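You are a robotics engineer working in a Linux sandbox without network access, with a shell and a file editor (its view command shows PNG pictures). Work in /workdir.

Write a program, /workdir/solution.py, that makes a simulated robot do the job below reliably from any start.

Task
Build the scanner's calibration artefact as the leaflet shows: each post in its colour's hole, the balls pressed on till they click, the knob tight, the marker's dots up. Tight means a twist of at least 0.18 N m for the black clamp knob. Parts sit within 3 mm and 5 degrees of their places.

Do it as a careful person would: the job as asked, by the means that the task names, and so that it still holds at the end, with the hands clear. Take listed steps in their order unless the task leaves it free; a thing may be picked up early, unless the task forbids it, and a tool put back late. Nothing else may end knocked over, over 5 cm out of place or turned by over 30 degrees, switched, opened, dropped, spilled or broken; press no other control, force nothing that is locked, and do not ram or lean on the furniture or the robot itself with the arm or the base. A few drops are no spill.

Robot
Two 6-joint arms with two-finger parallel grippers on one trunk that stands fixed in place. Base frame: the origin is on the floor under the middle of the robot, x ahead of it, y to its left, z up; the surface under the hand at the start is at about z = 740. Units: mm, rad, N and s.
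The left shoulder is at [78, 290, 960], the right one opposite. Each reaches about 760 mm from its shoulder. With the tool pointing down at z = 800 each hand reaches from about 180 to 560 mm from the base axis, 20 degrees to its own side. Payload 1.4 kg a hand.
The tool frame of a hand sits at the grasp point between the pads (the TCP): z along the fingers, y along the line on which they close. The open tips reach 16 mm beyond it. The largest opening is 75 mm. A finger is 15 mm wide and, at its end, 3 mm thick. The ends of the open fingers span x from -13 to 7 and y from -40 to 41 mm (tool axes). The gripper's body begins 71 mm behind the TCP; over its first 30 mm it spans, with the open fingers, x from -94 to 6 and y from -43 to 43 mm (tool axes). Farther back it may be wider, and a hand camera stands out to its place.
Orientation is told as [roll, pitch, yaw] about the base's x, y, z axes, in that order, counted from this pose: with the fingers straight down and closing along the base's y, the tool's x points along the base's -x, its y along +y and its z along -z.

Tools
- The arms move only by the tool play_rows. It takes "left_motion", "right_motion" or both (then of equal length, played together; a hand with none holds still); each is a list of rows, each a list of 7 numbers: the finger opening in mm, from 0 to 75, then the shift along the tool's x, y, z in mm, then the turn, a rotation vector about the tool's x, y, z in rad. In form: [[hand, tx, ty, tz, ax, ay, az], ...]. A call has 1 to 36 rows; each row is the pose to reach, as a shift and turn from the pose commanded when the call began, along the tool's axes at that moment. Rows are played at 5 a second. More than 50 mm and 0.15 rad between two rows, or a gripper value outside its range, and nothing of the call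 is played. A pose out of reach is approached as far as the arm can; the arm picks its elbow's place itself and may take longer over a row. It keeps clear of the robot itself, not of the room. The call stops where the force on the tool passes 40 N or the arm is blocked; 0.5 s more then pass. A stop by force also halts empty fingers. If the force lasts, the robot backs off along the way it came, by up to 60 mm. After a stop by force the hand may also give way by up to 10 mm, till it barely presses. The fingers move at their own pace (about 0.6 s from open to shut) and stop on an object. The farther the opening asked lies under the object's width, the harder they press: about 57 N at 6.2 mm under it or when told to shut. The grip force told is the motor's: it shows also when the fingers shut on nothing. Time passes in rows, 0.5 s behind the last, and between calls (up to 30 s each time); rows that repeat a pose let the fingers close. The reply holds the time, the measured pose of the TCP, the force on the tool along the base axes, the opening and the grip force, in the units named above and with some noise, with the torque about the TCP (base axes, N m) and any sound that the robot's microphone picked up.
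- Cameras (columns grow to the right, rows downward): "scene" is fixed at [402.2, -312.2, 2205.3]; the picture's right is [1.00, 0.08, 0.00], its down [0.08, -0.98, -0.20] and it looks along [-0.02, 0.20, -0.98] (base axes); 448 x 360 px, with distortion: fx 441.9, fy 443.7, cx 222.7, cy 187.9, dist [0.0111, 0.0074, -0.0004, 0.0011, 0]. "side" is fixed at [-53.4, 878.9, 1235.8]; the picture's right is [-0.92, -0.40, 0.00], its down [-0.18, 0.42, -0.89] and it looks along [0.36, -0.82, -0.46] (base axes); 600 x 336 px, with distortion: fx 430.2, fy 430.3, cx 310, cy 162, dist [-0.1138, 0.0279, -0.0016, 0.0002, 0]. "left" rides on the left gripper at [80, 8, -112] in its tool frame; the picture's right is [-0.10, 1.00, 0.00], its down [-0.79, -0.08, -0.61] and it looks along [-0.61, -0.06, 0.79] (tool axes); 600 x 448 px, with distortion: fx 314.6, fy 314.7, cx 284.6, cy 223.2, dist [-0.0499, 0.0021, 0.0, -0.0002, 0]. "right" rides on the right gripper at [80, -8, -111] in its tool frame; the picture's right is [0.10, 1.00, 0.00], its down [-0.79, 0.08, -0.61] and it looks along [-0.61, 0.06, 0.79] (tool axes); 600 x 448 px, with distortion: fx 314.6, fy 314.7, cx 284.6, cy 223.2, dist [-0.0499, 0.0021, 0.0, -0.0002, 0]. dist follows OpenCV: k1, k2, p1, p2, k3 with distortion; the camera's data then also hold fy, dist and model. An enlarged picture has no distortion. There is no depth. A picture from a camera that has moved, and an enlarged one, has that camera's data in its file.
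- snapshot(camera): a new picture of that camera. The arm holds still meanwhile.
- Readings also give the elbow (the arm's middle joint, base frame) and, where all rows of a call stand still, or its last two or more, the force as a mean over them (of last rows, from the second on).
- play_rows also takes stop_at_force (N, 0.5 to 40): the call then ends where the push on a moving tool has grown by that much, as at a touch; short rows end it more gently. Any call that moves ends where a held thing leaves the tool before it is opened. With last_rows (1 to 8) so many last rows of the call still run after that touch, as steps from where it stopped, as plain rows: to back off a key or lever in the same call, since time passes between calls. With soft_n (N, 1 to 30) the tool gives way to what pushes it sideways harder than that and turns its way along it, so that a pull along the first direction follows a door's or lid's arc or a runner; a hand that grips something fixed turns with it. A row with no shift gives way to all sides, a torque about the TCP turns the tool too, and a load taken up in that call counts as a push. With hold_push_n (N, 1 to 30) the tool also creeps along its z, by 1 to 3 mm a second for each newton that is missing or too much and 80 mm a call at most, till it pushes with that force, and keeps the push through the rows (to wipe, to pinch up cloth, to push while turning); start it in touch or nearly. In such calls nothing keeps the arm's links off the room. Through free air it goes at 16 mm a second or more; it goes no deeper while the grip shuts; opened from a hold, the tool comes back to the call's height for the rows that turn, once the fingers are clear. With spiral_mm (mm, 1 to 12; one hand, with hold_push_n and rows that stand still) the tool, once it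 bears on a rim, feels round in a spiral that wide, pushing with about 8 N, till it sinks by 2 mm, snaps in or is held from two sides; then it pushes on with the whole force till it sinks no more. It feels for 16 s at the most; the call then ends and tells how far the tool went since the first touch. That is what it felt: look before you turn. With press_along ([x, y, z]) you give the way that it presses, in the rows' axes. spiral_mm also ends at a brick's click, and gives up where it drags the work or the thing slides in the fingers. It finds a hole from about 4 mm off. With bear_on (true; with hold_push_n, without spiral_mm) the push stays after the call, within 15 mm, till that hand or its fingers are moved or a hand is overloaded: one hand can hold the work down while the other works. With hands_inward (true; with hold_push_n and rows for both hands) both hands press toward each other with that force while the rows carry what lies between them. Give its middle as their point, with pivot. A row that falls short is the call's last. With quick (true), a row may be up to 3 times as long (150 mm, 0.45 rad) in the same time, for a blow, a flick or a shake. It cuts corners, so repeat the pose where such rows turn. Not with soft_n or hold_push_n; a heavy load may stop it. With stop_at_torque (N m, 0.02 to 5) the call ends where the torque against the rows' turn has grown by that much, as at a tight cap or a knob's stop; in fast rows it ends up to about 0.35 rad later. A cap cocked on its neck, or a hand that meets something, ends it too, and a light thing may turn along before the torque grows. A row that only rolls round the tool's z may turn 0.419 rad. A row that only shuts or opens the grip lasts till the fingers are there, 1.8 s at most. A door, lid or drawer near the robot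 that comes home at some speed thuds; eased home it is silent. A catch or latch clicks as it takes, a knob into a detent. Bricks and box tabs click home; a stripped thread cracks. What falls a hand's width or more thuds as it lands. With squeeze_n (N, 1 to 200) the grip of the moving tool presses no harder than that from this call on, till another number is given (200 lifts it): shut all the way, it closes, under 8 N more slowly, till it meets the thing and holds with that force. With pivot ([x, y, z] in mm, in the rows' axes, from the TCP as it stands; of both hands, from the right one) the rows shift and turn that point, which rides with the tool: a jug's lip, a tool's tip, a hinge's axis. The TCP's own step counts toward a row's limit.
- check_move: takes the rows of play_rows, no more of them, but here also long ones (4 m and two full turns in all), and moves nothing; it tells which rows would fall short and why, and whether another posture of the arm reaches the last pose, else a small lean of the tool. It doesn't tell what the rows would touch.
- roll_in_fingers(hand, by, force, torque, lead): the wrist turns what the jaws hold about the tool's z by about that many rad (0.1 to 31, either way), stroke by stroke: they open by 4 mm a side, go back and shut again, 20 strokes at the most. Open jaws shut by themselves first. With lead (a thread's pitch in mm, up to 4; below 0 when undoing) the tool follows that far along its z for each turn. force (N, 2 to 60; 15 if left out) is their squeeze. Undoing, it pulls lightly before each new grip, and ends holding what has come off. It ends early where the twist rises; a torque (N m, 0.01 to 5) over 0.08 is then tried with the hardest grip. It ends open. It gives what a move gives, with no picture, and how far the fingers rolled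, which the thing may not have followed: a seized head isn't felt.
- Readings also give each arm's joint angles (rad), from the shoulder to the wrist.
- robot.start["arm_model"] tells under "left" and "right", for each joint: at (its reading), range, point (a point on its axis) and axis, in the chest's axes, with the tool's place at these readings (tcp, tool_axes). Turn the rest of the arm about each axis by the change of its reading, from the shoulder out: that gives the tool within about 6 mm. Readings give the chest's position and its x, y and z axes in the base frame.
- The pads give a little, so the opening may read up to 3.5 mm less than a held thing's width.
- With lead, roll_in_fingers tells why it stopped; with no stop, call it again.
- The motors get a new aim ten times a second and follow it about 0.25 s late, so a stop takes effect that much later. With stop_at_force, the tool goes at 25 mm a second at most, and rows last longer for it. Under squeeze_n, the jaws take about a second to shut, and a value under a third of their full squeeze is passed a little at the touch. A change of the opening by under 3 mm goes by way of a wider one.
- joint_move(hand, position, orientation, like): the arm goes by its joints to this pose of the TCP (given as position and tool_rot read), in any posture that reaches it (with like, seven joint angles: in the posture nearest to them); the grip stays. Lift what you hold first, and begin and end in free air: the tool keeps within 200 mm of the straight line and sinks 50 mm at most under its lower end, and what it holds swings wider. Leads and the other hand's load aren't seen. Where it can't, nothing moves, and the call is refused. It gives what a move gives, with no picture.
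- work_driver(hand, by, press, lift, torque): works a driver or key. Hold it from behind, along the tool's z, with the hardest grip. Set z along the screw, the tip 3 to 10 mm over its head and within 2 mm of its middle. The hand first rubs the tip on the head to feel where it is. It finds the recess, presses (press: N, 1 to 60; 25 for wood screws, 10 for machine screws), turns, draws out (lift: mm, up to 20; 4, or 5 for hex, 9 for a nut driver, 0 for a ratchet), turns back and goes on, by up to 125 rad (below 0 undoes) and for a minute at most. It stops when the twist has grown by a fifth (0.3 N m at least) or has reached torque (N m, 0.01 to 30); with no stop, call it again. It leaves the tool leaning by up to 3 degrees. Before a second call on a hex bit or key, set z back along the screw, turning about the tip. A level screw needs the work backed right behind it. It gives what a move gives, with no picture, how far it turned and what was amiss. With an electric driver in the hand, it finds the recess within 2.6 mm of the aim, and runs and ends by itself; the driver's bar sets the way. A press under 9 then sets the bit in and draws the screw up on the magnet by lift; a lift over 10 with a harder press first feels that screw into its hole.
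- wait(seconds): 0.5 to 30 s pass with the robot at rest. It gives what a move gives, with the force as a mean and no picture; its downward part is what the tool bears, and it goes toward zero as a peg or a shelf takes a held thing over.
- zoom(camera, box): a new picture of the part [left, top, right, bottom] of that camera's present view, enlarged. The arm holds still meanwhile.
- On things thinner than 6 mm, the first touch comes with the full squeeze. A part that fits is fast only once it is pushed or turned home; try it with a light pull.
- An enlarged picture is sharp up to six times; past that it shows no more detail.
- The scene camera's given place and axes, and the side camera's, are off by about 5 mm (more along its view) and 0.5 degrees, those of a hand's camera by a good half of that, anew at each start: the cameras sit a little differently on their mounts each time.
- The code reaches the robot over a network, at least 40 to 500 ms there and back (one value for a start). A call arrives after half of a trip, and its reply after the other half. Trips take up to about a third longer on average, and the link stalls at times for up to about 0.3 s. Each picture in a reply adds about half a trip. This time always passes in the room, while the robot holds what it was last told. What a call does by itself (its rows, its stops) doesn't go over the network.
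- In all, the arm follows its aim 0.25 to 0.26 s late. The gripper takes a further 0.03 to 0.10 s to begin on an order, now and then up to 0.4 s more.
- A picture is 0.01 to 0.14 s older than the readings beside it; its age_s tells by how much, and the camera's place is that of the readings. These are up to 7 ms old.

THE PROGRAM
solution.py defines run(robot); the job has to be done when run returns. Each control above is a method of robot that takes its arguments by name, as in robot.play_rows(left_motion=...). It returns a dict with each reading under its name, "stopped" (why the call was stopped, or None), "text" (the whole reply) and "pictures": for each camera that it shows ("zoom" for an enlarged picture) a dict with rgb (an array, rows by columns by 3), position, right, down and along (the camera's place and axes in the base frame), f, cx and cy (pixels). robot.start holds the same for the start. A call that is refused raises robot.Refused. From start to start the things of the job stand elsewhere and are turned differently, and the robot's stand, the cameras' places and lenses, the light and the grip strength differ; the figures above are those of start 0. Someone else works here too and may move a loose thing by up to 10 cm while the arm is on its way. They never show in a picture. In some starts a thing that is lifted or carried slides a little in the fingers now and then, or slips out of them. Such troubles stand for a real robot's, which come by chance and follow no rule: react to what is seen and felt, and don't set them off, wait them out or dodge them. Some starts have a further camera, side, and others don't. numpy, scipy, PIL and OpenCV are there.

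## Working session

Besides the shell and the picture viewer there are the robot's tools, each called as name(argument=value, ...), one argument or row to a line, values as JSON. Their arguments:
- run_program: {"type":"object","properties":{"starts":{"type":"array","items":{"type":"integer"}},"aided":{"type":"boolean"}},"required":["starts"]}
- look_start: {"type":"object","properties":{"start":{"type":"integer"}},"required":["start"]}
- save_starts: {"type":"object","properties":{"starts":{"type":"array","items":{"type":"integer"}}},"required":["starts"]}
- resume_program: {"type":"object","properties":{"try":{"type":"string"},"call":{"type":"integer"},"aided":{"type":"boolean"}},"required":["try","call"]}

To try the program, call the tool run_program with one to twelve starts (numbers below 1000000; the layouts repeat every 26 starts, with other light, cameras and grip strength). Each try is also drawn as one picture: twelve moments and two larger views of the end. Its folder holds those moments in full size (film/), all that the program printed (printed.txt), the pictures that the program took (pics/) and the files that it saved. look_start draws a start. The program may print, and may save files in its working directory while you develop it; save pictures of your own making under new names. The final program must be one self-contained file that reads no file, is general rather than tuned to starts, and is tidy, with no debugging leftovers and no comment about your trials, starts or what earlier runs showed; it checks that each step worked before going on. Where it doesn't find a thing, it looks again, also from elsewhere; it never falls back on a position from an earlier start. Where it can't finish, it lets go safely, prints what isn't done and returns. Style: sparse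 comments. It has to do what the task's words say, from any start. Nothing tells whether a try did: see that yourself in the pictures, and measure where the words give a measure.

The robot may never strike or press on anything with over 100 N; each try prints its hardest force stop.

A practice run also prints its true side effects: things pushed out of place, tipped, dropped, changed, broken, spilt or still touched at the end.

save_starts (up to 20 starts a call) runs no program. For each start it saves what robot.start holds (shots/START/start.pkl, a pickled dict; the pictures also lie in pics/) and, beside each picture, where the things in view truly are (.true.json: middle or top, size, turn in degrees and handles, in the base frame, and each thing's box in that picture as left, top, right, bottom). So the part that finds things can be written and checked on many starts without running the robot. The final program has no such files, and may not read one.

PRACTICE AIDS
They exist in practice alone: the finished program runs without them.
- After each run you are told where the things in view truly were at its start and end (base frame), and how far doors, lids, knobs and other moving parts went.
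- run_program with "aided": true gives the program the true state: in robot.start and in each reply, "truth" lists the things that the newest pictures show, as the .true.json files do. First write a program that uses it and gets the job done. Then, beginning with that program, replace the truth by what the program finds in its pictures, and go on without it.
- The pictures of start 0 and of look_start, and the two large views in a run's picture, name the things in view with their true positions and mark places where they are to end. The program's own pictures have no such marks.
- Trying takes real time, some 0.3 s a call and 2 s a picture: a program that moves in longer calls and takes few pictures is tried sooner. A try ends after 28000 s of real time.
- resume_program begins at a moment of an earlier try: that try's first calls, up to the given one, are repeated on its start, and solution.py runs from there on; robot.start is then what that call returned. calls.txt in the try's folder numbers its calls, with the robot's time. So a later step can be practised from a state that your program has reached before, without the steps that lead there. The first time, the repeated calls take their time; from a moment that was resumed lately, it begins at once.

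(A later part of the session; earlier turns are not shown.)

```bash
cd /workdir && cat src/g_arm.py src/h_world.py
```

```text
# Moving an arm whose joints are soft and stick, and whose readings are off by a constant angle each.

STICK = np.radians([0.5, 1.5, 1.1, 0.9, 0.75, 0.85])
DROOP = np.radians([0.0, -0.27, 0.0, 0.0, 0.0, 0.0])
PLAY = np.radians([0.2, 0.08, 0.0, 0.08, 0.1, 0.08])
SETTLED = np.radians([0.3, 99.0, 0.6, 0.7, 0.6, 0.6])
STIFFNESS = np.array([80e3, 80e3, 80e3, 10e3, 10e3, 10e3])
PARK = np.array([-1.55, -0.25, 2.0, np.pi - 1.75, np.pi / 2, 0.0])


class Trouble(Exception):
    """A step went wrong and has to be taken again."""


class Lost(Trouble):
    """A thing is not where it was last seen."""


def read_pose(reply, hand):
    R = Rotation.from_euler("xyz", reply[hand + "_tool_rot"]).as_matrix() @ DOWN
    return pose(reply[hand + "_position"], R)


class Arm:
    def __init__(self, robot, hand):
        self.robot, self.hand = robot, hand
        self.offset, self.shift, self.mount = np.zeros(6), np.zeros(3), nominal_mount(hand)
        self.clicked, self.barred = False, []
        self.take(robot.start)
        self.aim, self.grip, self.slack = self.q.copy(), 75.0, np.zeros(6)
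        self.lag = {way: DROOP + way * STICK for way in (-1, 1)}

    def listen(self, reply):
        self.clicked |= any(sound in reply.get("text", "") for sound in ("snap", "click")) and "heard" in reply["text"]

    def take(self, reply):
        self.reply = reply
        self.listen(reply)
        self.q = ik(self.hand, read_pose(reply, self.hand))[0]
        self.width = reply[self.hand + "_grip_width"]

    def at(self, q):
        return shifted(fk(self.hand, q + self.offset), self.shift)

    @property
    def T(self):
        return self.at(self.q + self.slack)

    @property
    def parked(self):
        return np.abs(self.q - PARK).max() < 0.15

    def reach(self, T):
        return ik(self.hand, shifted(T, -self.shift), self.offset)

    def solve(self, T):
        """The readings for the nearest pose within reach."""
        return np.clip(self.reach(T)[0], Q_LOW + 0.04, Q_HIGH - 0.04)

    def jacobian(self, point):
        points, axes, _ = arm_frames(self.hand, self.q + self.offset)
        return np.vstack([np.cross(axes, point - self.shift - points).T, axes.T])

    def rows(self, path):
        start = fk(self.hand, self.aim)
        return [[float(self.grip), *map(float, gap(start, fk(self.hand, q)))] for q in path]

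    def pace(self, path, step=45.0, spin=0.14):
        """The path with rows put in wherever it would go too fast."""
        paced, last = [], self.aim
        for q in path:
            q = np.clip(q, Q_LOW + 0.02, Q_HIGH - 0.02)
            for n in range(1, 200):
                part = np.linspace(last, q, n + 1)
                poses = [fk(self.hand, p) for p in part]
                d = np.array([gap(a, b) for a, b in zip(poses, poses[1:])])
                if np.linalg.norm(d[:, :3], axis=1).max() < step and np.linalg.norm(d[:, 3:], axis=1).max() < spin:
                    break
            paced += list(part[1:])
            last = q
        return paced

    def play(self, path, grip=None, **options):
        self.grip = self.grip if grip is None else grip
        path = self.pace(path)
        motor, link = self.q, self.q + self.slack
        for q in path:
            motor = np.clip(motor, q - DROOP - STICK, q - DROOP + STICK)
            link = np.clip(link, motor - PLAY, motor + PLAY)
        self.slack = link - motor
        for i in range(0, len(path), 36):
            part = path[i:i + 36]
            self.take(self.robot.play_rows(**{self.hand + "_motion": self.rows(part)}, **options))
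            self.aim = np.array(part[-1])
            if self.reply["stopped"]:
                self.aim = self.q.copy()
                return self.reply["stopped"]
            if "out of reach" in self.reply["text"]:
                note("SHORT", np.degrees(self.q), body_room(self.hand, np.array(part), round(self.grip)).min())  # dev
                self.barred.append(self.at(path[-1]))
                self.regain()
                raise Trouble("the arm fell short")

    def regain(self):
        """After a row that fell short the commanded pose is unknown: rise, then go by the joints."""
        rise = self.T[:3, :3].T @ [15, 0, 45]
        rows = [[float(self.grip), *(rise * k).tolist(), 0, 0, 0] for k in (0.3, 0.6, 1, 1)]
        self.take(self.robot.play_rows(**{self.hand + "_motion": rows}))
        self.sync()

    def sync(self):
        self.aim = self.q + DROOP
        q = np.clip(self.aim, Q_LOW + 0.05, Q_HIGH - 0.05)
        T = fk(self.hand, q)
        rot = Rotation.from_matrix(T[:3, :3] @ DOWN).as_euler("xyz")
        self.take(self.robot.joint_move(hand=self.hand, position=T[:3, 3].tolist(), orientation=rot.tolist(),
                                        like=np.insert(q, 2, 0.0).tolist()))
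        self.aim = np.array(q)

    def line(self, A, B, step):
        d = gap(A, B)
        n = max(1, int(np.ceil(max(norm(d[:3]), 300 * norm(d[3:])) / step)))
        return [self.solve(between(A, B, (i + 1) / n)) for i in range(n)]

    def lead(self, path):
        """Commands that make the sticking joints follow a path from where they are."""
        commands, at, lag = [], self.q.copy(), DROOP
        for q in path:
            moves = np.abs(q - at) > 0.2 * STICK
            lag = np.where(moves, np.where(q > at, self.lag[1], self.lag[-1]), lag)
            at = np.where(moves, q, at)
            commands.append(at + lag)
        return commands

    def glide(self, T, step=8.0, **options):
        line = [q - self.slack for q in self.line(self.T, T, step)]
        path = self.lead(line)
        return self.play([self.q + 0.8 * (path[0] - line[0])] + path + path[-1:], **options)

    def trim(self, dq):
        """Move single joints a little: each backs off, then comes at its goal from one side; q1 from above."""
        way = np.sign(dq)
        way[1] = abs(way[1])
        goal = self.q + self.slack + dq + np.where(way, way * PLAY, -self.slack)
        last = goal + np.where(way > 0, self.lag[1], np.where(way < 0, self.lag[-1], DROOP))
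        self.play([last - k * way * STICK for k in (3, 3, 2, 1, 0, 0)])
        for side, lag in self.lag.items():
            lag += 0.25 * (way == side) * np.clip(goal - self.q, -0.6 * STICK, 0.6 * STICK)

    def push(self, point, force, shake=1.0, roll=0.8):
        """Press straight down on point; the wrist shakes so that friction takes no side force."""
        q = self.q + DROOP - force / 0.88 * self.jacobian(point)[2] / STIFFNESS
        wrist = shake * STICK * [0, 0, 0, 1, 1, roll]
        beats = [q + k * wrist * [1, 1, 1, a, b, b] for k in (1.7, 1.4, 1.1) for a, b in ((1, 1), (-1, 1), (-1, -1), (1, -1))]
        return self.play([(self.aim + q) / 2, q] + (beats if shake else []) + [q, q])

    def relax(self):
        return self.play([self.q + DROOP] * 2)

    def squeeze(self, grip, **options):
        return self.play([self.aim], grip, **options)

    def settle(self, q):
        """Bring each joint but q1 near its angle."""
        for _ in range(4):
            dq = q - self.q - self.slack
            dq *= np.abs(dq) > SETTLED
            if not dq.any():
                break
            self.trim(dq)

    def correction(self, point, goal, yaw=None, sink=True):
        """Turns of the wrist, and with sink of q1, that take a point of the tool to goal and its yaw to yaw's."""
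        p = apply(self.T, point)
        J = self.jacobian(p)
        rows = [0, 1] + [2] * sink + [5] * (yaw is not None)
        joints = [3, 4] + [1] * sink + [5] * (yaw is not None)
        error = np.r_[goal - p, 0, 0, 0 if yaw is None else turn_of(yaw @ inv(self.T))[2]]
        dq = np.zeros(6)
        dq[joints] = np.linalg.solve(J[np.ix_(rows, joints)], error[rows])
        return dq, np.abs(dq) * np.r_[np.linalg.norm(J[:3, :5], axis=0), 60]

    def nudge(self, point, goal, yaw=None, sink=True, within=0.4):
        """Trim the wrist till its share of the correction is small. Tells whether anything had to move."""
        for n in range(9):
            dq, size = self.correction(point, goal, yaw, sink)
            dq *= (size > within * (1 + n / 8)) & (np.arange(6) > 2)
            if not dq.any():
                break
            self.trim(dq)
        return n > 0

    def dip(self, point, depth):
        """Lower a point of the tool by depth with q1 alone, or raise it."""
        way, first = int(np.sign(depth) or 1), self.q + DROOP
        dq = depth / abs(self.jacobian(apply(self.T, point))[2, 1])
        return self.play([first + np.eye(6)[1] * (0.8 * way * STICK if k == 0 else self.lag[way] - DROOP + k * dq)
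                          for k in (0, 0.25, 0.5, 0.75, 1, 1)])

    def close_in(self, T, turned):
        """Bring the open fingers to T without any backing off, and to its yaw if turned. Tells how far off they stay."""
        for n in range(5):
            dq, size = self.correction((0, 0, 0), T[:3, 3], T if turned else None, sink=False)
            if n < 3 and (abs(self.at(self.q + self.slack + dq)[2, 3] - T[2, 3]) > 2.2 or size.max() > 8):
                self.glide(T)
            elif size.max() > 1.4:
                path = self.lead([self.q + k * dq * (size > 1) for k in (0.5, 1, 1)])
                self.play(path)
            else:
                break
        return norm(self.T[:3, 3] - T[:3, 3])


class Thing:
    def __init__(self, kind, T):
        self.kind, self.shape, self.T = kind, SHAPES[kind], T
        self.inspected, self.set_aside = False, False

    @property
    def middle(self):
        return apply(self.T, self.shape.middle)


class Eye:
    """A hand's camera, and the calibration of its arm from sightings of things that were surveyed."""

    def __init__(self, robot, arm):
        self.robot, self.arm, self.sightings = robot, arm, []
        data = robot.start["pictures"][arm.hand]
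        self.lens, self.cast = View(data), colour_cast(data["rgb"])
        self.told = inv(self.lens.T) @ read_pose(robot.start, arm.hand)
        fit = Fit([Picture(data, self.cast)], finger_shape(arm.width), inv(arm.mount), [2.0] * 3 + [0.004] * 3, search=5)
        arm.mount = inv(fit.T)
        # The offsets are small, and with the arm's shift they leave the fingers about right in the middle of the table.
        points, axes, T = arm_frames(arm.hand, ik(arm.hand, pose([380, 170 * SIDE[arm.hand], 800], DOWN))[0])
        errors = np.eye(9)
        errors[6:, :6] = np.cross(axes, T[:3, 3] - points).T
        self.prior = errors.T @ np.diag(np.array([0.01, 0.01, 0.01, 0.06, 0.03, 0.05, 14, 12, 5]) ** -2) @ errors

    @property
    def T(self):
        return self.arm.T @ self.arm.mount

    def picture(self, at=None, span=None):
        """A picture from the hand; with at and span (mm), an enlarged one of that spot."""
        hand, lens = self.arm.hand, self.lens
        if at is None:
            reply = self.robot.snapshot(camera=hand)
        else:
            P = apply(inv(self.T), at)
            half = lens.size / 2 * np.clip(span * lens.f[0] / abs(P[2]) / lens.size[1], 0.2, 1.0)
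            middle = np.clip(lens.pixel(P), half, lens.size - half)
            corners = [int(v) for v in (*(middle - half), *(middle + half))]
            reply = self.robot.zoom(camera=hand, box=corners)
        self.arm.listen(reply)
        picture = Picture(reply["pictures"][hand if at is None else "zoom"], self.cast)
        before = self.arm.T  # dev
        self.arm.q = ik(hand, picture.T @ self.told)[0]
        if norm(gap(before, self.arm.T)[:3]) > 0.4: note("CREPT", self.arm.T[:3, 3] - before[:3, 3])  # dev
        picture.T = self.T
        return picture

    def hiding(self, things=()):
        """The hand and these things, in the camera's axes."""
        back = inv(self.T)
        return [(hand_shape(round(self.arm.width)), inv(self.arm.mount))] + [(t.shape, back @ t.T) for t in things]

    def learn(self, seen, known, noise):
        """Fit the arm's offsets anew, with one more thing seen at one pose (camera axes) and known at another."""
        arm = self.arm
        self.sightings = [s for s in self.sightings if np.abs(s[0] - arm.q).max() > 0.12 or s[3][3] != noise[3]]
        self.sightings.append((arm.q + arm.slack, arm.mount @ seen, known, np.array(noise, float)))
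        x = np.r_[arm.offset, arm.shift]
        for stage in range(5):
            A, b = self.prior, -self.prior @ x
            for q, X, W, sigma in self.sightings:
                points, axes, T = arm_frames(arm.hand, q + x[:6])
                S = T @ X
                J = np.c_[np.vstack([np.cross(axes, S[:3, 3] - points).T, axes.T]), np.eye(6)[:, :3]] / sigma[:, None]
                e = np.r_[W[:3, 3] - S[:3, 3] - x[6:], turn_of(W @ inv(S))] / sigma
                w = 1 / (1 + e @ e / 30) if stage > 1 else 1.0
                A, b = A + w * J.T @ J, b + w * J.T @ e
            x += np.linalg.solve(A, b)
        arm.offset, arm.shift = x[:6], x[6:]


def wide_fit(picture, shape, guess, others, search, rolls, sizes):
    """The best of several fits, started turned about the line of sight and nearer or farther."""
    middle, starts = apply(guess, shape.middle), []
    for roll, size in itertools.product(rolls, sizes):
        T = shifted(pose(R=turn(roll * unit(middle))) @ guess, (size - 1) * middle)
        trace = Trace(picture, shape, T, others)
        if len(trace.P) > 8:
            score, grid = trace.shifts(search * trace.scale)
            mid = trace.uv.mean(0)
            starts.append((score.max(), pose(R=swing(picture.ray(mid), picture.ray(mid + grid[score.argmax()]))) @ T))
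    fits = []
    for T in [T for _, T in sorted(starts, key=lambda s: -s[0])[:3]] or [guess]:
        for _ in range(2):
            fit = Fit([picture], shape, T, [15] * 3 + [0.08] * 3, others)
            T = fit.T
        fits.append(fit)
    return max(fits, key=lambda f: f.support)


# The way that a ball's collar points. Votes are for each of a set of ways, in the camera's axes.

WAYS = directions(3000)[600:]


def in_view(fit, P):
    seen = fit.pictures[0].inside(fit.pictures[0].pixel(P), 2)
    for other, S in fit.others:
        back = inv(S)
        seen &= other.first_hit(back[:3, 3], apply(back, P), 1.0)[0] > 1.01
    return seen


def edge_votes(fit, ways):
    """Sharp edges along the collar's rim and sides."""
    picture, centre = fit.pictures[0], apply(fit.T, BALL_Z * UP)
    scale, sight, D = picture.f[0] / norm(centre), unit(centre), ways[:, None]
    u, a = unit(np.cross(D, sight)), np.linspace(0, 2 * np.pi, 32, endpoint=False)[:, None]
    out = np.cos(a) * u + np.sin(a) * np.cross(D, u)
    sides = [h * D + s * COLLAR * u for h in (15.0, 16.3, 17.6, 18.9) for s in (-1, 1)]
    P, along = np.hstack([BALL_Z * D + COLLAR * out, *sides]), np.hstack([np.cross(D, out), *[D] * 8])
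    length = np.c_[1.57 * ((out @ sight < 0) | (D @ sight < 0)), np.full((len(D), 8), 2.0)]
    beside = np.linalg.norm(np.cross(P, sight), axis=-1) - BALL_R
    length *= (np.abs(beside) > 0.3 + 2.5 / scale) & ((beside > 0) | (P @ sight < 0))
    length[length > 0] *= in_view(fit, centre + P[length > 0])
    uv = picture.pixel(centre + P)
    tangent = (picture.pixel(centre + P + along) - uv) / scale
    normal, near = unit(tangent)[..., ::-1] * [1, -1], max(1.0, 0.5 * scale)

    def slope(k):
        a, b = (sample(picture.vivid, uv + (k + d) * normal) for d in (-1, 1))
        return np.sqrt(((a - b) ** 2).mean(-1)) / (4 + 0.024 * (a + b).mean(-1))

    edge = np.maximum(np.max([slope(k) for k in (-near, 0, near)], 0) - 0.35 * (slope(-near - 3) + slope(near + 3)), 0)
    return ((edge / (1 + edge) - np.where(beside > 0, 0.2, 0.35)) * length * np.linalg.norm(tangent, axis=-1)).sum(1)


def colour_votes(fit, ways):
    """Colours beside the sphere that are no mere shade of its surroundings."""
    picture, centre = fit.pictures[0], apply(fit.T, BALL_Z * UP)
    ring = circle(np.zeros(3), centre, 1.0, 0.07)[0]
    P = np.arange(BALL_R + 0.7, BALL_R + 5.6, 0.7)[:, None, None] * ring
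    close, far = (np.log(sample(picture.smooth, picture.pixel(centre + Q)) + 8) for Q in (P, np.array([24 * ring, 27 * ring])))
    d = close[:, None] - np.vstack([np.roll(far, k, 1) for k in range(-10, 11, 5)])
    light = d.mean(-1)
    odd = (3 * d.var(-1) / (0.02 + 0.04 * np.abs(light)) ** 2 + (np.maximum(light, 0) / 0.08) ** 2).min(1).ravel()
    P, across = P.reshape(-1, 3), unit(np.cross(ways, centre))
    x, y, facing = unit(np.cross(centre, across)) @ P.T, across @ P.T, np.abs(ways @ unit(centre))[:, None]
    end = BALL_Z * np.sqrt(1 - facing ** 2) + facing * np.sqrt(np.maximum(COLLAR ** 2 - y * y, 0))
    return ((np.abs(y) < COLLAR) & (x > 0) & (x < end)) @ ((odd / (1 + odd) - 0.35) * in_view(fit, centre + P))


def pointed(T, way):
    """A ball's pose, turned about its centre so that its collar points that way."""
    R = swing(-T[:3, 2], way) @ T[:3, :3]
    return pose(apply(T, BALL_Z * UP) - BALL_Z * R[:, 2], R)
```

```bash
cd /workdir && cat src/i_find.py src/j_plan.py
```

```text
# Finding the kit in a picture from above.

def stitch(whole, tiles):
    """One large picture without distortion, from a camera's picture and its enlargements."""
    f = float(np.median([tile.f[0] for tile in tiles]))
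    corners = np.vstack([tile.ray([[0, 0], tile.size - 1])[:, :2] * f for tile in tiles])
    low, high = corners.min(0).round(), corners.max(0).round()
    uv = np.dstack(np.meshgrid(np.arange(low[0], high[0]), np.arange(low[1], high[1])))
    rays = np.dstack([uv / f, np.ones(uv.shape[:2])])
    coarse = sample(whole.rgb, whole.pixel(rays)).astype(np.float32)
    total, weights = 1e-3 * coarse, np.full(uv.shape[:2], 1e-3)
    for tile in tiles:
        at = tile.pixel(rays)
        weight = np.clip(np.minimum(at, tile.size - 1 - at).min(-1), 0, 8)
        part = cv2.remap(tile.rgb, *np.float32(at).transpose(2, 0, 1), cv2.INTER_CUBIC, borderMode=cv2.BORDER_REPLICATE)
        plain = (weight > 0) & (part.max(-1) < 245) & (coarse.max(-1) < 245)
        gain = np.median(coarse[plain].mean(-1) / (part[plain].mean(-1) + 1e-3)) if plain.any() else 1.0
        total, weights = total + part * (gain * weight)[..., None], weights + weight
    rgb = np.float32(total / weights[..., None])
    return dict(rgb=rgb, gain=160 / np.median(rgb[weights > 1]), f=f, cx=-low[0], cy=-low[1],
                position=whole.T[:3, 3], right=whole.T[:3, 0], down=whole.T[:3, 1], along=whole.T[:3, 2])


class Chart:
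    """A picture redrawn as a map of the plane at height z; columns are x, rows are y."""

    def __init__(self, picture, z, step):
        self.z, self.step = z, step
        self.xy = np.dstack(np.meshgrid(np.arange(120, 800, step), np.arange(-720, 720, step)))
        P = apply(inv(picture.T), np.dstack([self.xy, np.full(self.xy.shape[:2], z)]))
        uv = picture.pixel(P)
        self.seen = np.float32(picture.inside(uv) & (P[..., 2] > 0))
        rgb = sample(cv2.GaussianBlur(picture.smooth, (0, 0), 0.3 * step), uv)
        self.flat = Picture(dict(rgb=rgb, gain=picture.gain, f=1, cx=0, cy=0, position=UP,
                                 right=(1, 0, 0), down=(0, 1, 0), along=UP), picture.cast)
        self.grain = cv2.GaussianBlur(self.flat.grain() * self.seen[..., None], (0, 0), 0.7)

    def match(self, shape, T):
        """How well the shape, posed as T above the origin, fits at each point of the map."""
        n = int(np.abs(apply(T, shape.skin)[:, :2]).max() / self.step) + 4
        eye = apply(inv(T), [0, 0, 1e4])
        P, _, across, _ = shape.edges(eye, self.step)
        P, across = apply(T, P), unit((across @ T[:3, :3].T)[:, :2])
        low = P[:, 2] < self.z + 25
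        kernel = np.zeros((2 * n + 1, 2 * n + 1, 2), np.float32)
        double = np.c_[across[:, 0] ** 2 - across[:, 1] ** 2, 2 * across[:, 0] * across[:, 1]]
        np.add.at(kernel, tuple((P[low, 1::-1] / self.step + n).round().astype(int).T), double[low] / low.sum())
        heat = sum(cv2.filter2D(self.grain[..., k], -1, kernel[..., k]) for k in (0, 1))
        cells = np.dstack([*np.meshgrid(*[np.arange(-n, n + 1) * self.step] * 2), np.full(kernel.shape[:2], self.z)])
        names = shape.colours(eye, apply(inv(T), cells.reshape(-1, 3)))[1]
        colours = set(names) - {""}
        for name in colours:
            mask = np.float32(names == name).reshape(kernel.shape[:2])
            rim = cv2.dilate(mask, np.ones((7, 7))) - cv2.dilate(mask, np.ones((3, 3)))
            kernel = mask / mask.sum() - 0.5 * rim / max(rim.sum(), 1)
            heat += cv2.filter2D(self.flat.colour(name) * self.seen, -1, kernel) / len(colours)
        return heat


def likeness(picture, shape, T, others=()):
    """How well the picture shows the shape's colours at pose T (camera axes), where no other thing explains them."""
    uv = picture.pixel(apply(T, shape.skin))
    uv = np.dstack(np.meshgrid(*np.linspace(uv.min(0), uv.max(0), 40).T)).reshape(-1, 2)
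    uv = uv[picture.inside(uv)]
    if not len(uv):
        return 0.0
    rays, back = picture.ray(uv), inv(T)
    t, names = shape.colours(back[:3, 3], apply(back, rays))
    news = np.ones(len(uv))
    for other, S in others:
        depth, behind = other.colours(inv(S)[:3, 3], apply(inv(S), rays))
        news[behind == names] = 0.3
        names[depth < t] = ""
    shares = [(sample(picture.colour(name), uv[None])[0] * news)[names == name].mean()
              for name in set(names) - {""} if (names == name).sum() > 12]
    return float(np.mean(shares)) if shares else 0.0


def ground(things, P, solids=None):
    """Height of whatever lies under the points; solids=1 leaves out what stands up from a plate."""
    z = np.full(len(P), TABLE_Z)
    for thing in things:
        back = inv(thing.T)
        eye = apply(back, [*P[:, :2].mean(0), 1e5])
        for solid in thing.shape.solids[:solids]:
            enter, leave = solid.cut(eye, apply(back, P * [1, 1, 0]) - eye)
            z = np.where(enter < leave, np.maximum(z, 1e5 * (1 - enter)), z)
    return z


def resting(kind, R, xy, supports):
    """The pose of a part, turned by R, with its middle over xy and lying on the supports."""
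    shape = SHAPES[kind]
    P = (shape.skin - shape.middle) @ R.T
    foot = np.array([*xy, 0.0])
    if is_round(kind):
        z = ground(supports, foot + circle(np.zeros(3), UP, 5, 5, 8)[0], 1)
        foot[2] = np.median(z)
    else:
        sole = P[P[:, 2] < P[:, 2].min() + 1]
        sole = np.vstack([sole * k for k in (1, 0.85, 0.7, 0.5, 0.3)])
        A = np.c_[sole[:, :2], np.ones(len(sole))]
        a, b, foot[2] = optimize.linprog([0, 0, 1], -A, -ground(supports, sole + foot), bounds=(None, None)).x
        R = swing(UP, [-a, -b, 1]) @ R
    return pose(foot - P[:, 2].min() * UP - R @ shape.middle, R)


def doubt(T, shift, lift, tilt, spin):
    """Covariance of a pose that is sure to these amounts along and about the room's axes."""
    R = np.kron(np.eye(2), T[:3, :3])
    return R.T @ np.diag(np.square([shift, shift, lift, tilt, tilt, spin])) @ R


def peaks(heat, count, apart):
    heat, found = heat.copy(), []
    for _ in range(count):
        row, column = np.unravel_index(heat.argmax(), heat.shape)
        found.append((row, column))
        cv2.circle(heat, (int(column), int(row)), int(apart), -9.0, -1)
    return found


def find(picture, kind, count, known, rests=None):
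    """The likeliest things of a kind in a picture, with their scores; known things hide or carry them."""
    shape, camera = SHAPES[kind], inv(picture.T)
    loose = family(kind) in RESTS
    step, pitch = (1.5, 10) if loose else (3.0, 2)
    others = [(t.shape, camera @ t.T) for t in known]
    supports = [t for t in known if family(t.kind) in ("tray", "base")]
    found = []
    for R in rests or [np.eye(3)]:
        if loose:
            T = resting(kind, R, (0, 0), [])
            z = 4 + (apply(T, shape.middle)[2] if is_round(kind) else apply(T, shape.skin)[:, 2].max())
        else:
            T = pose([0, 0, TABLE_Z + PLATE * (kind == "base")])
            z = apply(T, shape.middle)[2]
        span = {"base": (0, 360), "tray": (-30, 30), "leaflet": (-30, 30)}.get(family(kind), (0, 180))
        yaws = np.radians(np.arange(*span, pitch + (kind == "base")))
        if is_round(kind) and abs(R[2, 2]) > 0.99:
            yaws = yaws[:1]
        chart = Chart(picture, z, step)
        heat, best = np.full(chart.seen.shape, -9.0, np.float32), np.zeros(chart.seen.shape)
        for yaw in yaws:
            here = chart.match(shape, pose(R=rz(yaw)) @ T)
            best[here > heat], heat = yaw, np.maximum(heat, here)
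        if loose:
            P = np.dstack([chart.xy, np.full(heat.shape, z)]).reshape(-1, 3)
            for t in known:
                if t.kind == "leaflet":
                    back = inv(t.T)
                    heat[np.isfinite(t.shape.first_hit(apply(back, picture.T[:3, 3]), apply(back, P))[0]).reshape(heat.shape)] = -9
        for cell in peaks(heat, count + (6 if loose else 1), 20 / step):
            flips = (0, np.pi) if loose and len(yaws) > 1 and abs(R[2, 2]) < 0.99 else (0,)
            tall = family(kind) == "post" and len(yaws) == 1
            slant = (picture.T[:2, 3] - chart.xy[cell]) / (picture.T[2, 3] - z)
            for flip, rise in itertools.product(flips, (-20, 0, 20) if tall else (0,)):
                turned, xy = rz(best[cell] + flip) @ R, chart.xy[cell] + rise * slant
                S = resting(kind, turned, xy, supports) if loose else pose([*xy, T[2, 3]], turned)
                for search in (8 if tall else 4, 0):
                    fit = Fit([picture], shape, camera @ S, doubt(S, 8, 0.5, 0.01, 0.15), others, search)
                    S = picture.T @ fit.T
                    if loose:
                        S = resting(kind, rz(turn_of(S[:3, :3] @ turned.T)[2]) @ turned, apply(S, shape.middle)[:2], supports)
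                odds = 1.0 if R[2, 2] > 0.99 or family(kind) == "post" else 0.75
                found.append((odds * fit.support * likeness(picture, shape, fit.T, others), Thing(kind, S)))
    kept = []
    for score, thing in sorted(found, key=lambda f: -f[0]):
        if all(norm(thing.middle - t.middle) > 16 for _, t in kept):
            kept.append((score, thing))
    return kept


# Room for the hands, and the choice of grips.

CELL, CORNER = 2.0, np.array([-300.0, -1000.0])
SWELL = (3, 6, 12, 24)
WALL, SHELF = 650.0, np.array([165.0, 428.0, 859.0])
LEANS = {"ball": 0.42, "knob": 0.0}


class Relief:
    """The heights of everything in the room, as maps swollen sideways by several margins."""

    def __init__(self, things):
        xy = CORNER + CELL * np.dstack(np.meshgrid(np.arange(650), np.arange(1000), indexing="ij"))
        x, y = xy[..., 0], np.abs(xy[..., 1])
        z = np.select([np.hypot(x - 60, y - 300) < 50, (x < 150) & (y < 415)], [1000, 845], TABLE_Z).astype(np.float32)
        for thing in things:
            P = apply(thing.T, thing.shape.skin)
            (a, b), (c, d) = self.cell(P.min(0) - 4), self.cell(P.max(0) + 4)
            part = xy[a:c, b:d].reshape(-1, 2)
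            if len(part):
                z[a:c, b:d] = np.maximum(z[a:c, b:d], ground([thing], np.c_[part, part[:, 0]]).reshape(c - a, d - b))
        self.maps = [cv2.dilate(z, cv2.getStructuringElement(cv2.MORPH_ELLIPSE, (r + 1 - r % 2,) * 2)) for r in SWELL]

    @staticmethod
    def cell(P):
        return np.clip((P[..., :2] - CORNER) / CELL + 0.5, 0, [649, 999]).astype(int)

    def clearance(self, P, level):
        """How far points lie above whatever is near them."""
        cells = self.cell(P)
        return P[..., 2] - self.maps[level][cells[..., 0], cells[..., 1]]


@functools.lru_cache(None)
def hand_points(width):
    """Points on the fingers, the body, the camera and the wrist, and the room that each needs below it."""
    palm = [(x, y, -66) for x in np.linspace(-94, 6, 7) for y in np.linspace(-45, 45, 7)]
    stalk = [(x, y, -110) for x in (15, 30, 45, 60) for y in (-10, 10)]
    lumps = [Globe(r, at).skin() for r, at in ((23, (84, 0, -118)), (48, WRIST_IN_TOOL), (50, (-44, 0, -240)))]
    P = np.unique(np.vstack([hand_shape(width).skin, palm, stalk, *lumps]).round(1), axis=0)
    return P, 1.2 + 0.045 * (16 - P[:, 2])


def body_room(hand, q, width):
    """For a stack of readings: how far the hand stays from where the robot keeps clear of its shelf and its arm."""
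    joints, _, T = arm_frames(hand, q)
    points = hand_points(width)[0]
    P = apply(T, points[points[:, 2] > -142])
    x, y, z = P[..., 0], np.abs(P[..., 1]), P[..., 2]
    shelf = np.maximum(np.maximum(x - SHELF[0], y - SHELF[1]), z - SHELF[2])
    column = np.maximum(np.hypot(x - 60, y - 300) - 68, z - 950)
    P, along = P - joints[1][:, None], unit(joints[2] - joints[1])[:, None]
    upper = np.linalg.norm(P - (P * along).sum(-1, keepdims=True).clip(0, UPPER) * along, axis=-1) - 54
    return np.minimum(np.minimum(shelf, column), upper).min(1)


def part_width(kind):
    return float(np.ptp(SHAPES[kind].skin[:, 1]))


def opening(kind, care=1.0):
    return min(75, round(part_width(kind) + 10 + 8 * max(care, 0)))


def symmetries(kind):
    n = 24 if is_round(kind) else 4 if kind == "marker" else 2
    return pose(R=rz(2 * np.pi * np.arange(n) / n))


@functools.lru_cache(None)
def grips(kind):
    """Tool poses in the part's axes, closing along its y unless it is a ball, and how poor a hold each one gives."""
    top = SHAPES[kind].skin[:, 2].max()
    points = {"block": [(x, z, 11, abs(x) / 15 + (z - 6) / 4) for x in (-14, 0, 14) for z in (6, 7.5, 9, 10.5)],
              "marker": [(x, z, d, abs(x) / 10 + abs(z - 11) / 8 + d / 10) for x in (-6, 0, 6) for z in (11, 15) for d in (7, 11)],
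              "knob": [(0, 18, d, d / 10) for d in (7, 11)],
              "ball": [(0, BALL_Z, d, d / 6) for d in (4, 8)],
              "post": [(0, z, d, d / 6 + abs(z - 0.62 * top) / 40) for z in np.arange(top - 16, 27, -7) for d in (4, 10, 12)]}
    hand = hand_points(opening(kind))[0]
    poses, costs = [], []
    for x, z, depth, cost in points[family(kind)]:
        leans = np.radians(np.arange(-48, 61, 6) if family(kind) == "block" else np.arange(-180, 180, 6))
        for lean, skew in itertools.product(leans, (0, -0.25, 0.25, -0.5, 0.5) if kind == "ball" else (0,)):
            G = pose([x, 0, z], rx(skew) @ tool_axes(0, lean)) @ pose([2, 0, -depth])
            if SHAPES[kind].distance(apply(G, hand)).min() > 4:
                poses.append(G)
                costs.append(cost + 8 * abs(skew))
    return np.array(poses), np.array(costs)


def lean_of(T):
    return np.arctan2(-T[..., 2, 0], -T[..., 2, 2])


def stance_cost(arm, relief, T, width, lean=0.25, care=1.0):
    """How poor each of a stack of tool poses is: little reach or room to spare, or leaning otherwise than by lean.

    care scales what must be left to spare.
    """
    q, margin = arm.reach(T)
    margin = np.minimum(margin, arm.reach(shifted(T, 35 * UP))[1] + 0.03)
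    able = (margin > 0.05 * care) & (T[..., 2, 2] < -0.4 - 0.1 * care) & (np.abs(T[..., 2, 1]) < 0.45)
    cost = np.full(margin.shape, np.inf)
    if able.any():
        S, q, (points, room) = T[able], q[able], hand_points(width)
        P = apply(S, points)
        inside = (np.abs(P[..., 1]) < WALL).all(1)
        free = [(relief.clearance(P, level) > min(care, 1) * room).all(1) & inside for level in range(3)]
        body, close = np.full(len(S), 99.0), free[0] & (S[:, 0, 3] < 380)
        if close.any():
            body[close] = body_room(arm.hand, q[close], width)
        off = np.abs(lean_of(S) - lean)
        cost[able] = (np.select(free[::-1], [0, 0.7, 3], np.inf) + np.where(body > 3 * care - 2, 4 * ramp(body, 20, 0) ** 2, np.inf) +
                      4 * ramp(margin[able], 0.2, 0.05) ** 2 + 0.3 * np.abs(q[:, 5]) + np.abs(q[:, 4] - np.pi / 2) +
                      4 * off ** 2 + 20 * S[:, 2, 1] ** 2)
        for B in arm.barred:
            cost[able] += 4 * ((np.linalg.norm(S[:, :3, 3] - B[:3, 3], axis=1) < 45) & ((S[:, :3, :3] * B[:3, :3]).sum((1, 2)) > 2.93))
    return cost


class Rest:
    """A part's pose, with the cost of holding it there for each arm, grip and equivalent pose.

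    With tips, the fingers may also meet the part's sides aslant; shutting sets it straight.
    """

    def __init__(self, arms, relief, kind, T, care, lean=0.25, tips=(0,)):
        self.holds = np.tile(symmetries(kind), (len(tips), 1, 1))[None] @ grips(kind)[0][:, None]
        tips = np.repeat(tips, len(symmetries(kind)))
        self.tools = T @ self.holds @ pose(11 * UP, rx(tips)) @ pose(-11 * UP)
        self.cost = np.array([stance_cost(arm, relief, self.tools, opening(kind, care), lean, care) for arm in arms])
        self.cost += 20 * np.abs(tips)

    def best(self, a, g):
        """The tool's pose, and how it then holds the part."""
        s = self.cost[a, g].argmin()
        return self.tools[g, s], self.holds[g, s]


def free_spots(kind, things, relief):
    """Level places among the kit where a part could rest, the handiest first."""
    corners = np.vstack([apply(t.T, t.shape.skin) for t in things if family(t.kind) in ("tray", "base")])
    sides, ring = ConvexHull(corners[:, :2]).equations, circle(np.zeros(3), UP, 16, 6)[0]
    found, spots = [], []
    for x, y in itertools.product(range(230, 620, 15), range(-540, 541, 15)):
        z = -relief.clearance(np.vstack([ring, 0.5 * ring]) + [x, y, 0], 0)
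        if np.ptp(z) < 0.5 and z[0] < TABLE_Z + 3 + (TRAY if is_round(kind) else PLATE) and (sides @ [x, y, 1]).max() < 10:
            found.append((abs(np.hypot(x - 60, abs(y) - 300) - 370) + 0.15 * abs(y), np.array([x, y, z[0]])))
    for _, spot in sorted(found, key=lambda f: f[0]):
        if all(norm(spot - other) > 40 for other in spots):
            spots.append(spot)
    return spots


def rest_poses(kind, R, spots, relief):
    """Poses in which a part, turned by R, stands on one of the spots and clear of other things."""
    upright = abs(R[2, 2]) > 0.99
    yaws = [0] if upright and is_round(kind) else np.arange(0, 180, 30) if upright else np.arange(0, 360, 45)
    turned = [resting(kind, rz(np.radians(yaw)) @ R, (0, 0), []) for yaw in yaws]
    poses = []
    for spot, T in itertools.product(spots, turned):
        T = shifted(T, spot - TABLE_Z * UP)
        P = apply(T, SHAPES[kind].skin) * [1, 1, 0] + spot[2] * UP
        if relief.clearance(P, 2).min() > -0.5 and relief.clearance(P, 0).max() < 0.5:
            poses.append(T)
    return poses[:120]


Move = collections.namedtuple("Move", "cost part arm grip width target", defaults=[None] * 5)


def plan(arms, relief, part, goal, spots, enough, care, direct=True, later=None):
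    """The first move of the cheapest way to the goal; a move with a target only rests the part there.

    Rests on the spots are tried till a way costs little enough; later is the relief once the part rests.
    """
    kind, holds, later = part.kind, grips(part.kind)[1], later or relief
    here = Rest(arms, relief, kind, part.T, care, tips=(0,) if is_round(kind) else (0, -0.06, 0.06, -0.12, 0.12))
    if not np.isfinite(here.cost).any():
        return Move(np.inf)
    rests = [Rest(arms, relief, kind, goal, care, LEANS.get(kind, 0.25))]
    rests[0].cost = 1.5 * rests[0].cost + 8 * ramp(np.abs(lean_of(rests[0].tools)), 0.6, 1.0)
    for R in [None] + RESTS[family(kind)][:2] * bool(spots):
        if R is not None:
            rests += [Rest(arms, later, kind, T, care) for T in rest_poses(kind, R, spots, later)]
        best = np.array([rest.cost.min(-1) for rest in rests])
        left = np.r_[0, np.full(len(rests) - 1, np.inf)]
        for _ in range(3):
            left[1:] = (best[1:] + (best + left[:, None, None]).min(0) + holds).min((1, 2)) + 4
        left[0] = 10 * (kind == "ball" and part.T[2, 2] < 0.9) if direct else np.inf
        total = best + left[:, None, None] + here.cost.min(-1) + holds
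        if total.min() < enough * (1 if R is None else 2.5):
            break
    n, a, g = np.unravel_index(total.argmin(), total.shape)
    if not np.isfinite(total[n, a, g]):
        return Move(np.inf)
    tool, hold = here.best(a, g)
    target = rests[n].best(a, g)[0] @ inv(hold) if n else None
    return Move(total[n, a, g], part, arms[a], inv(part.T) @ tool, opening(kind, care), target)
```

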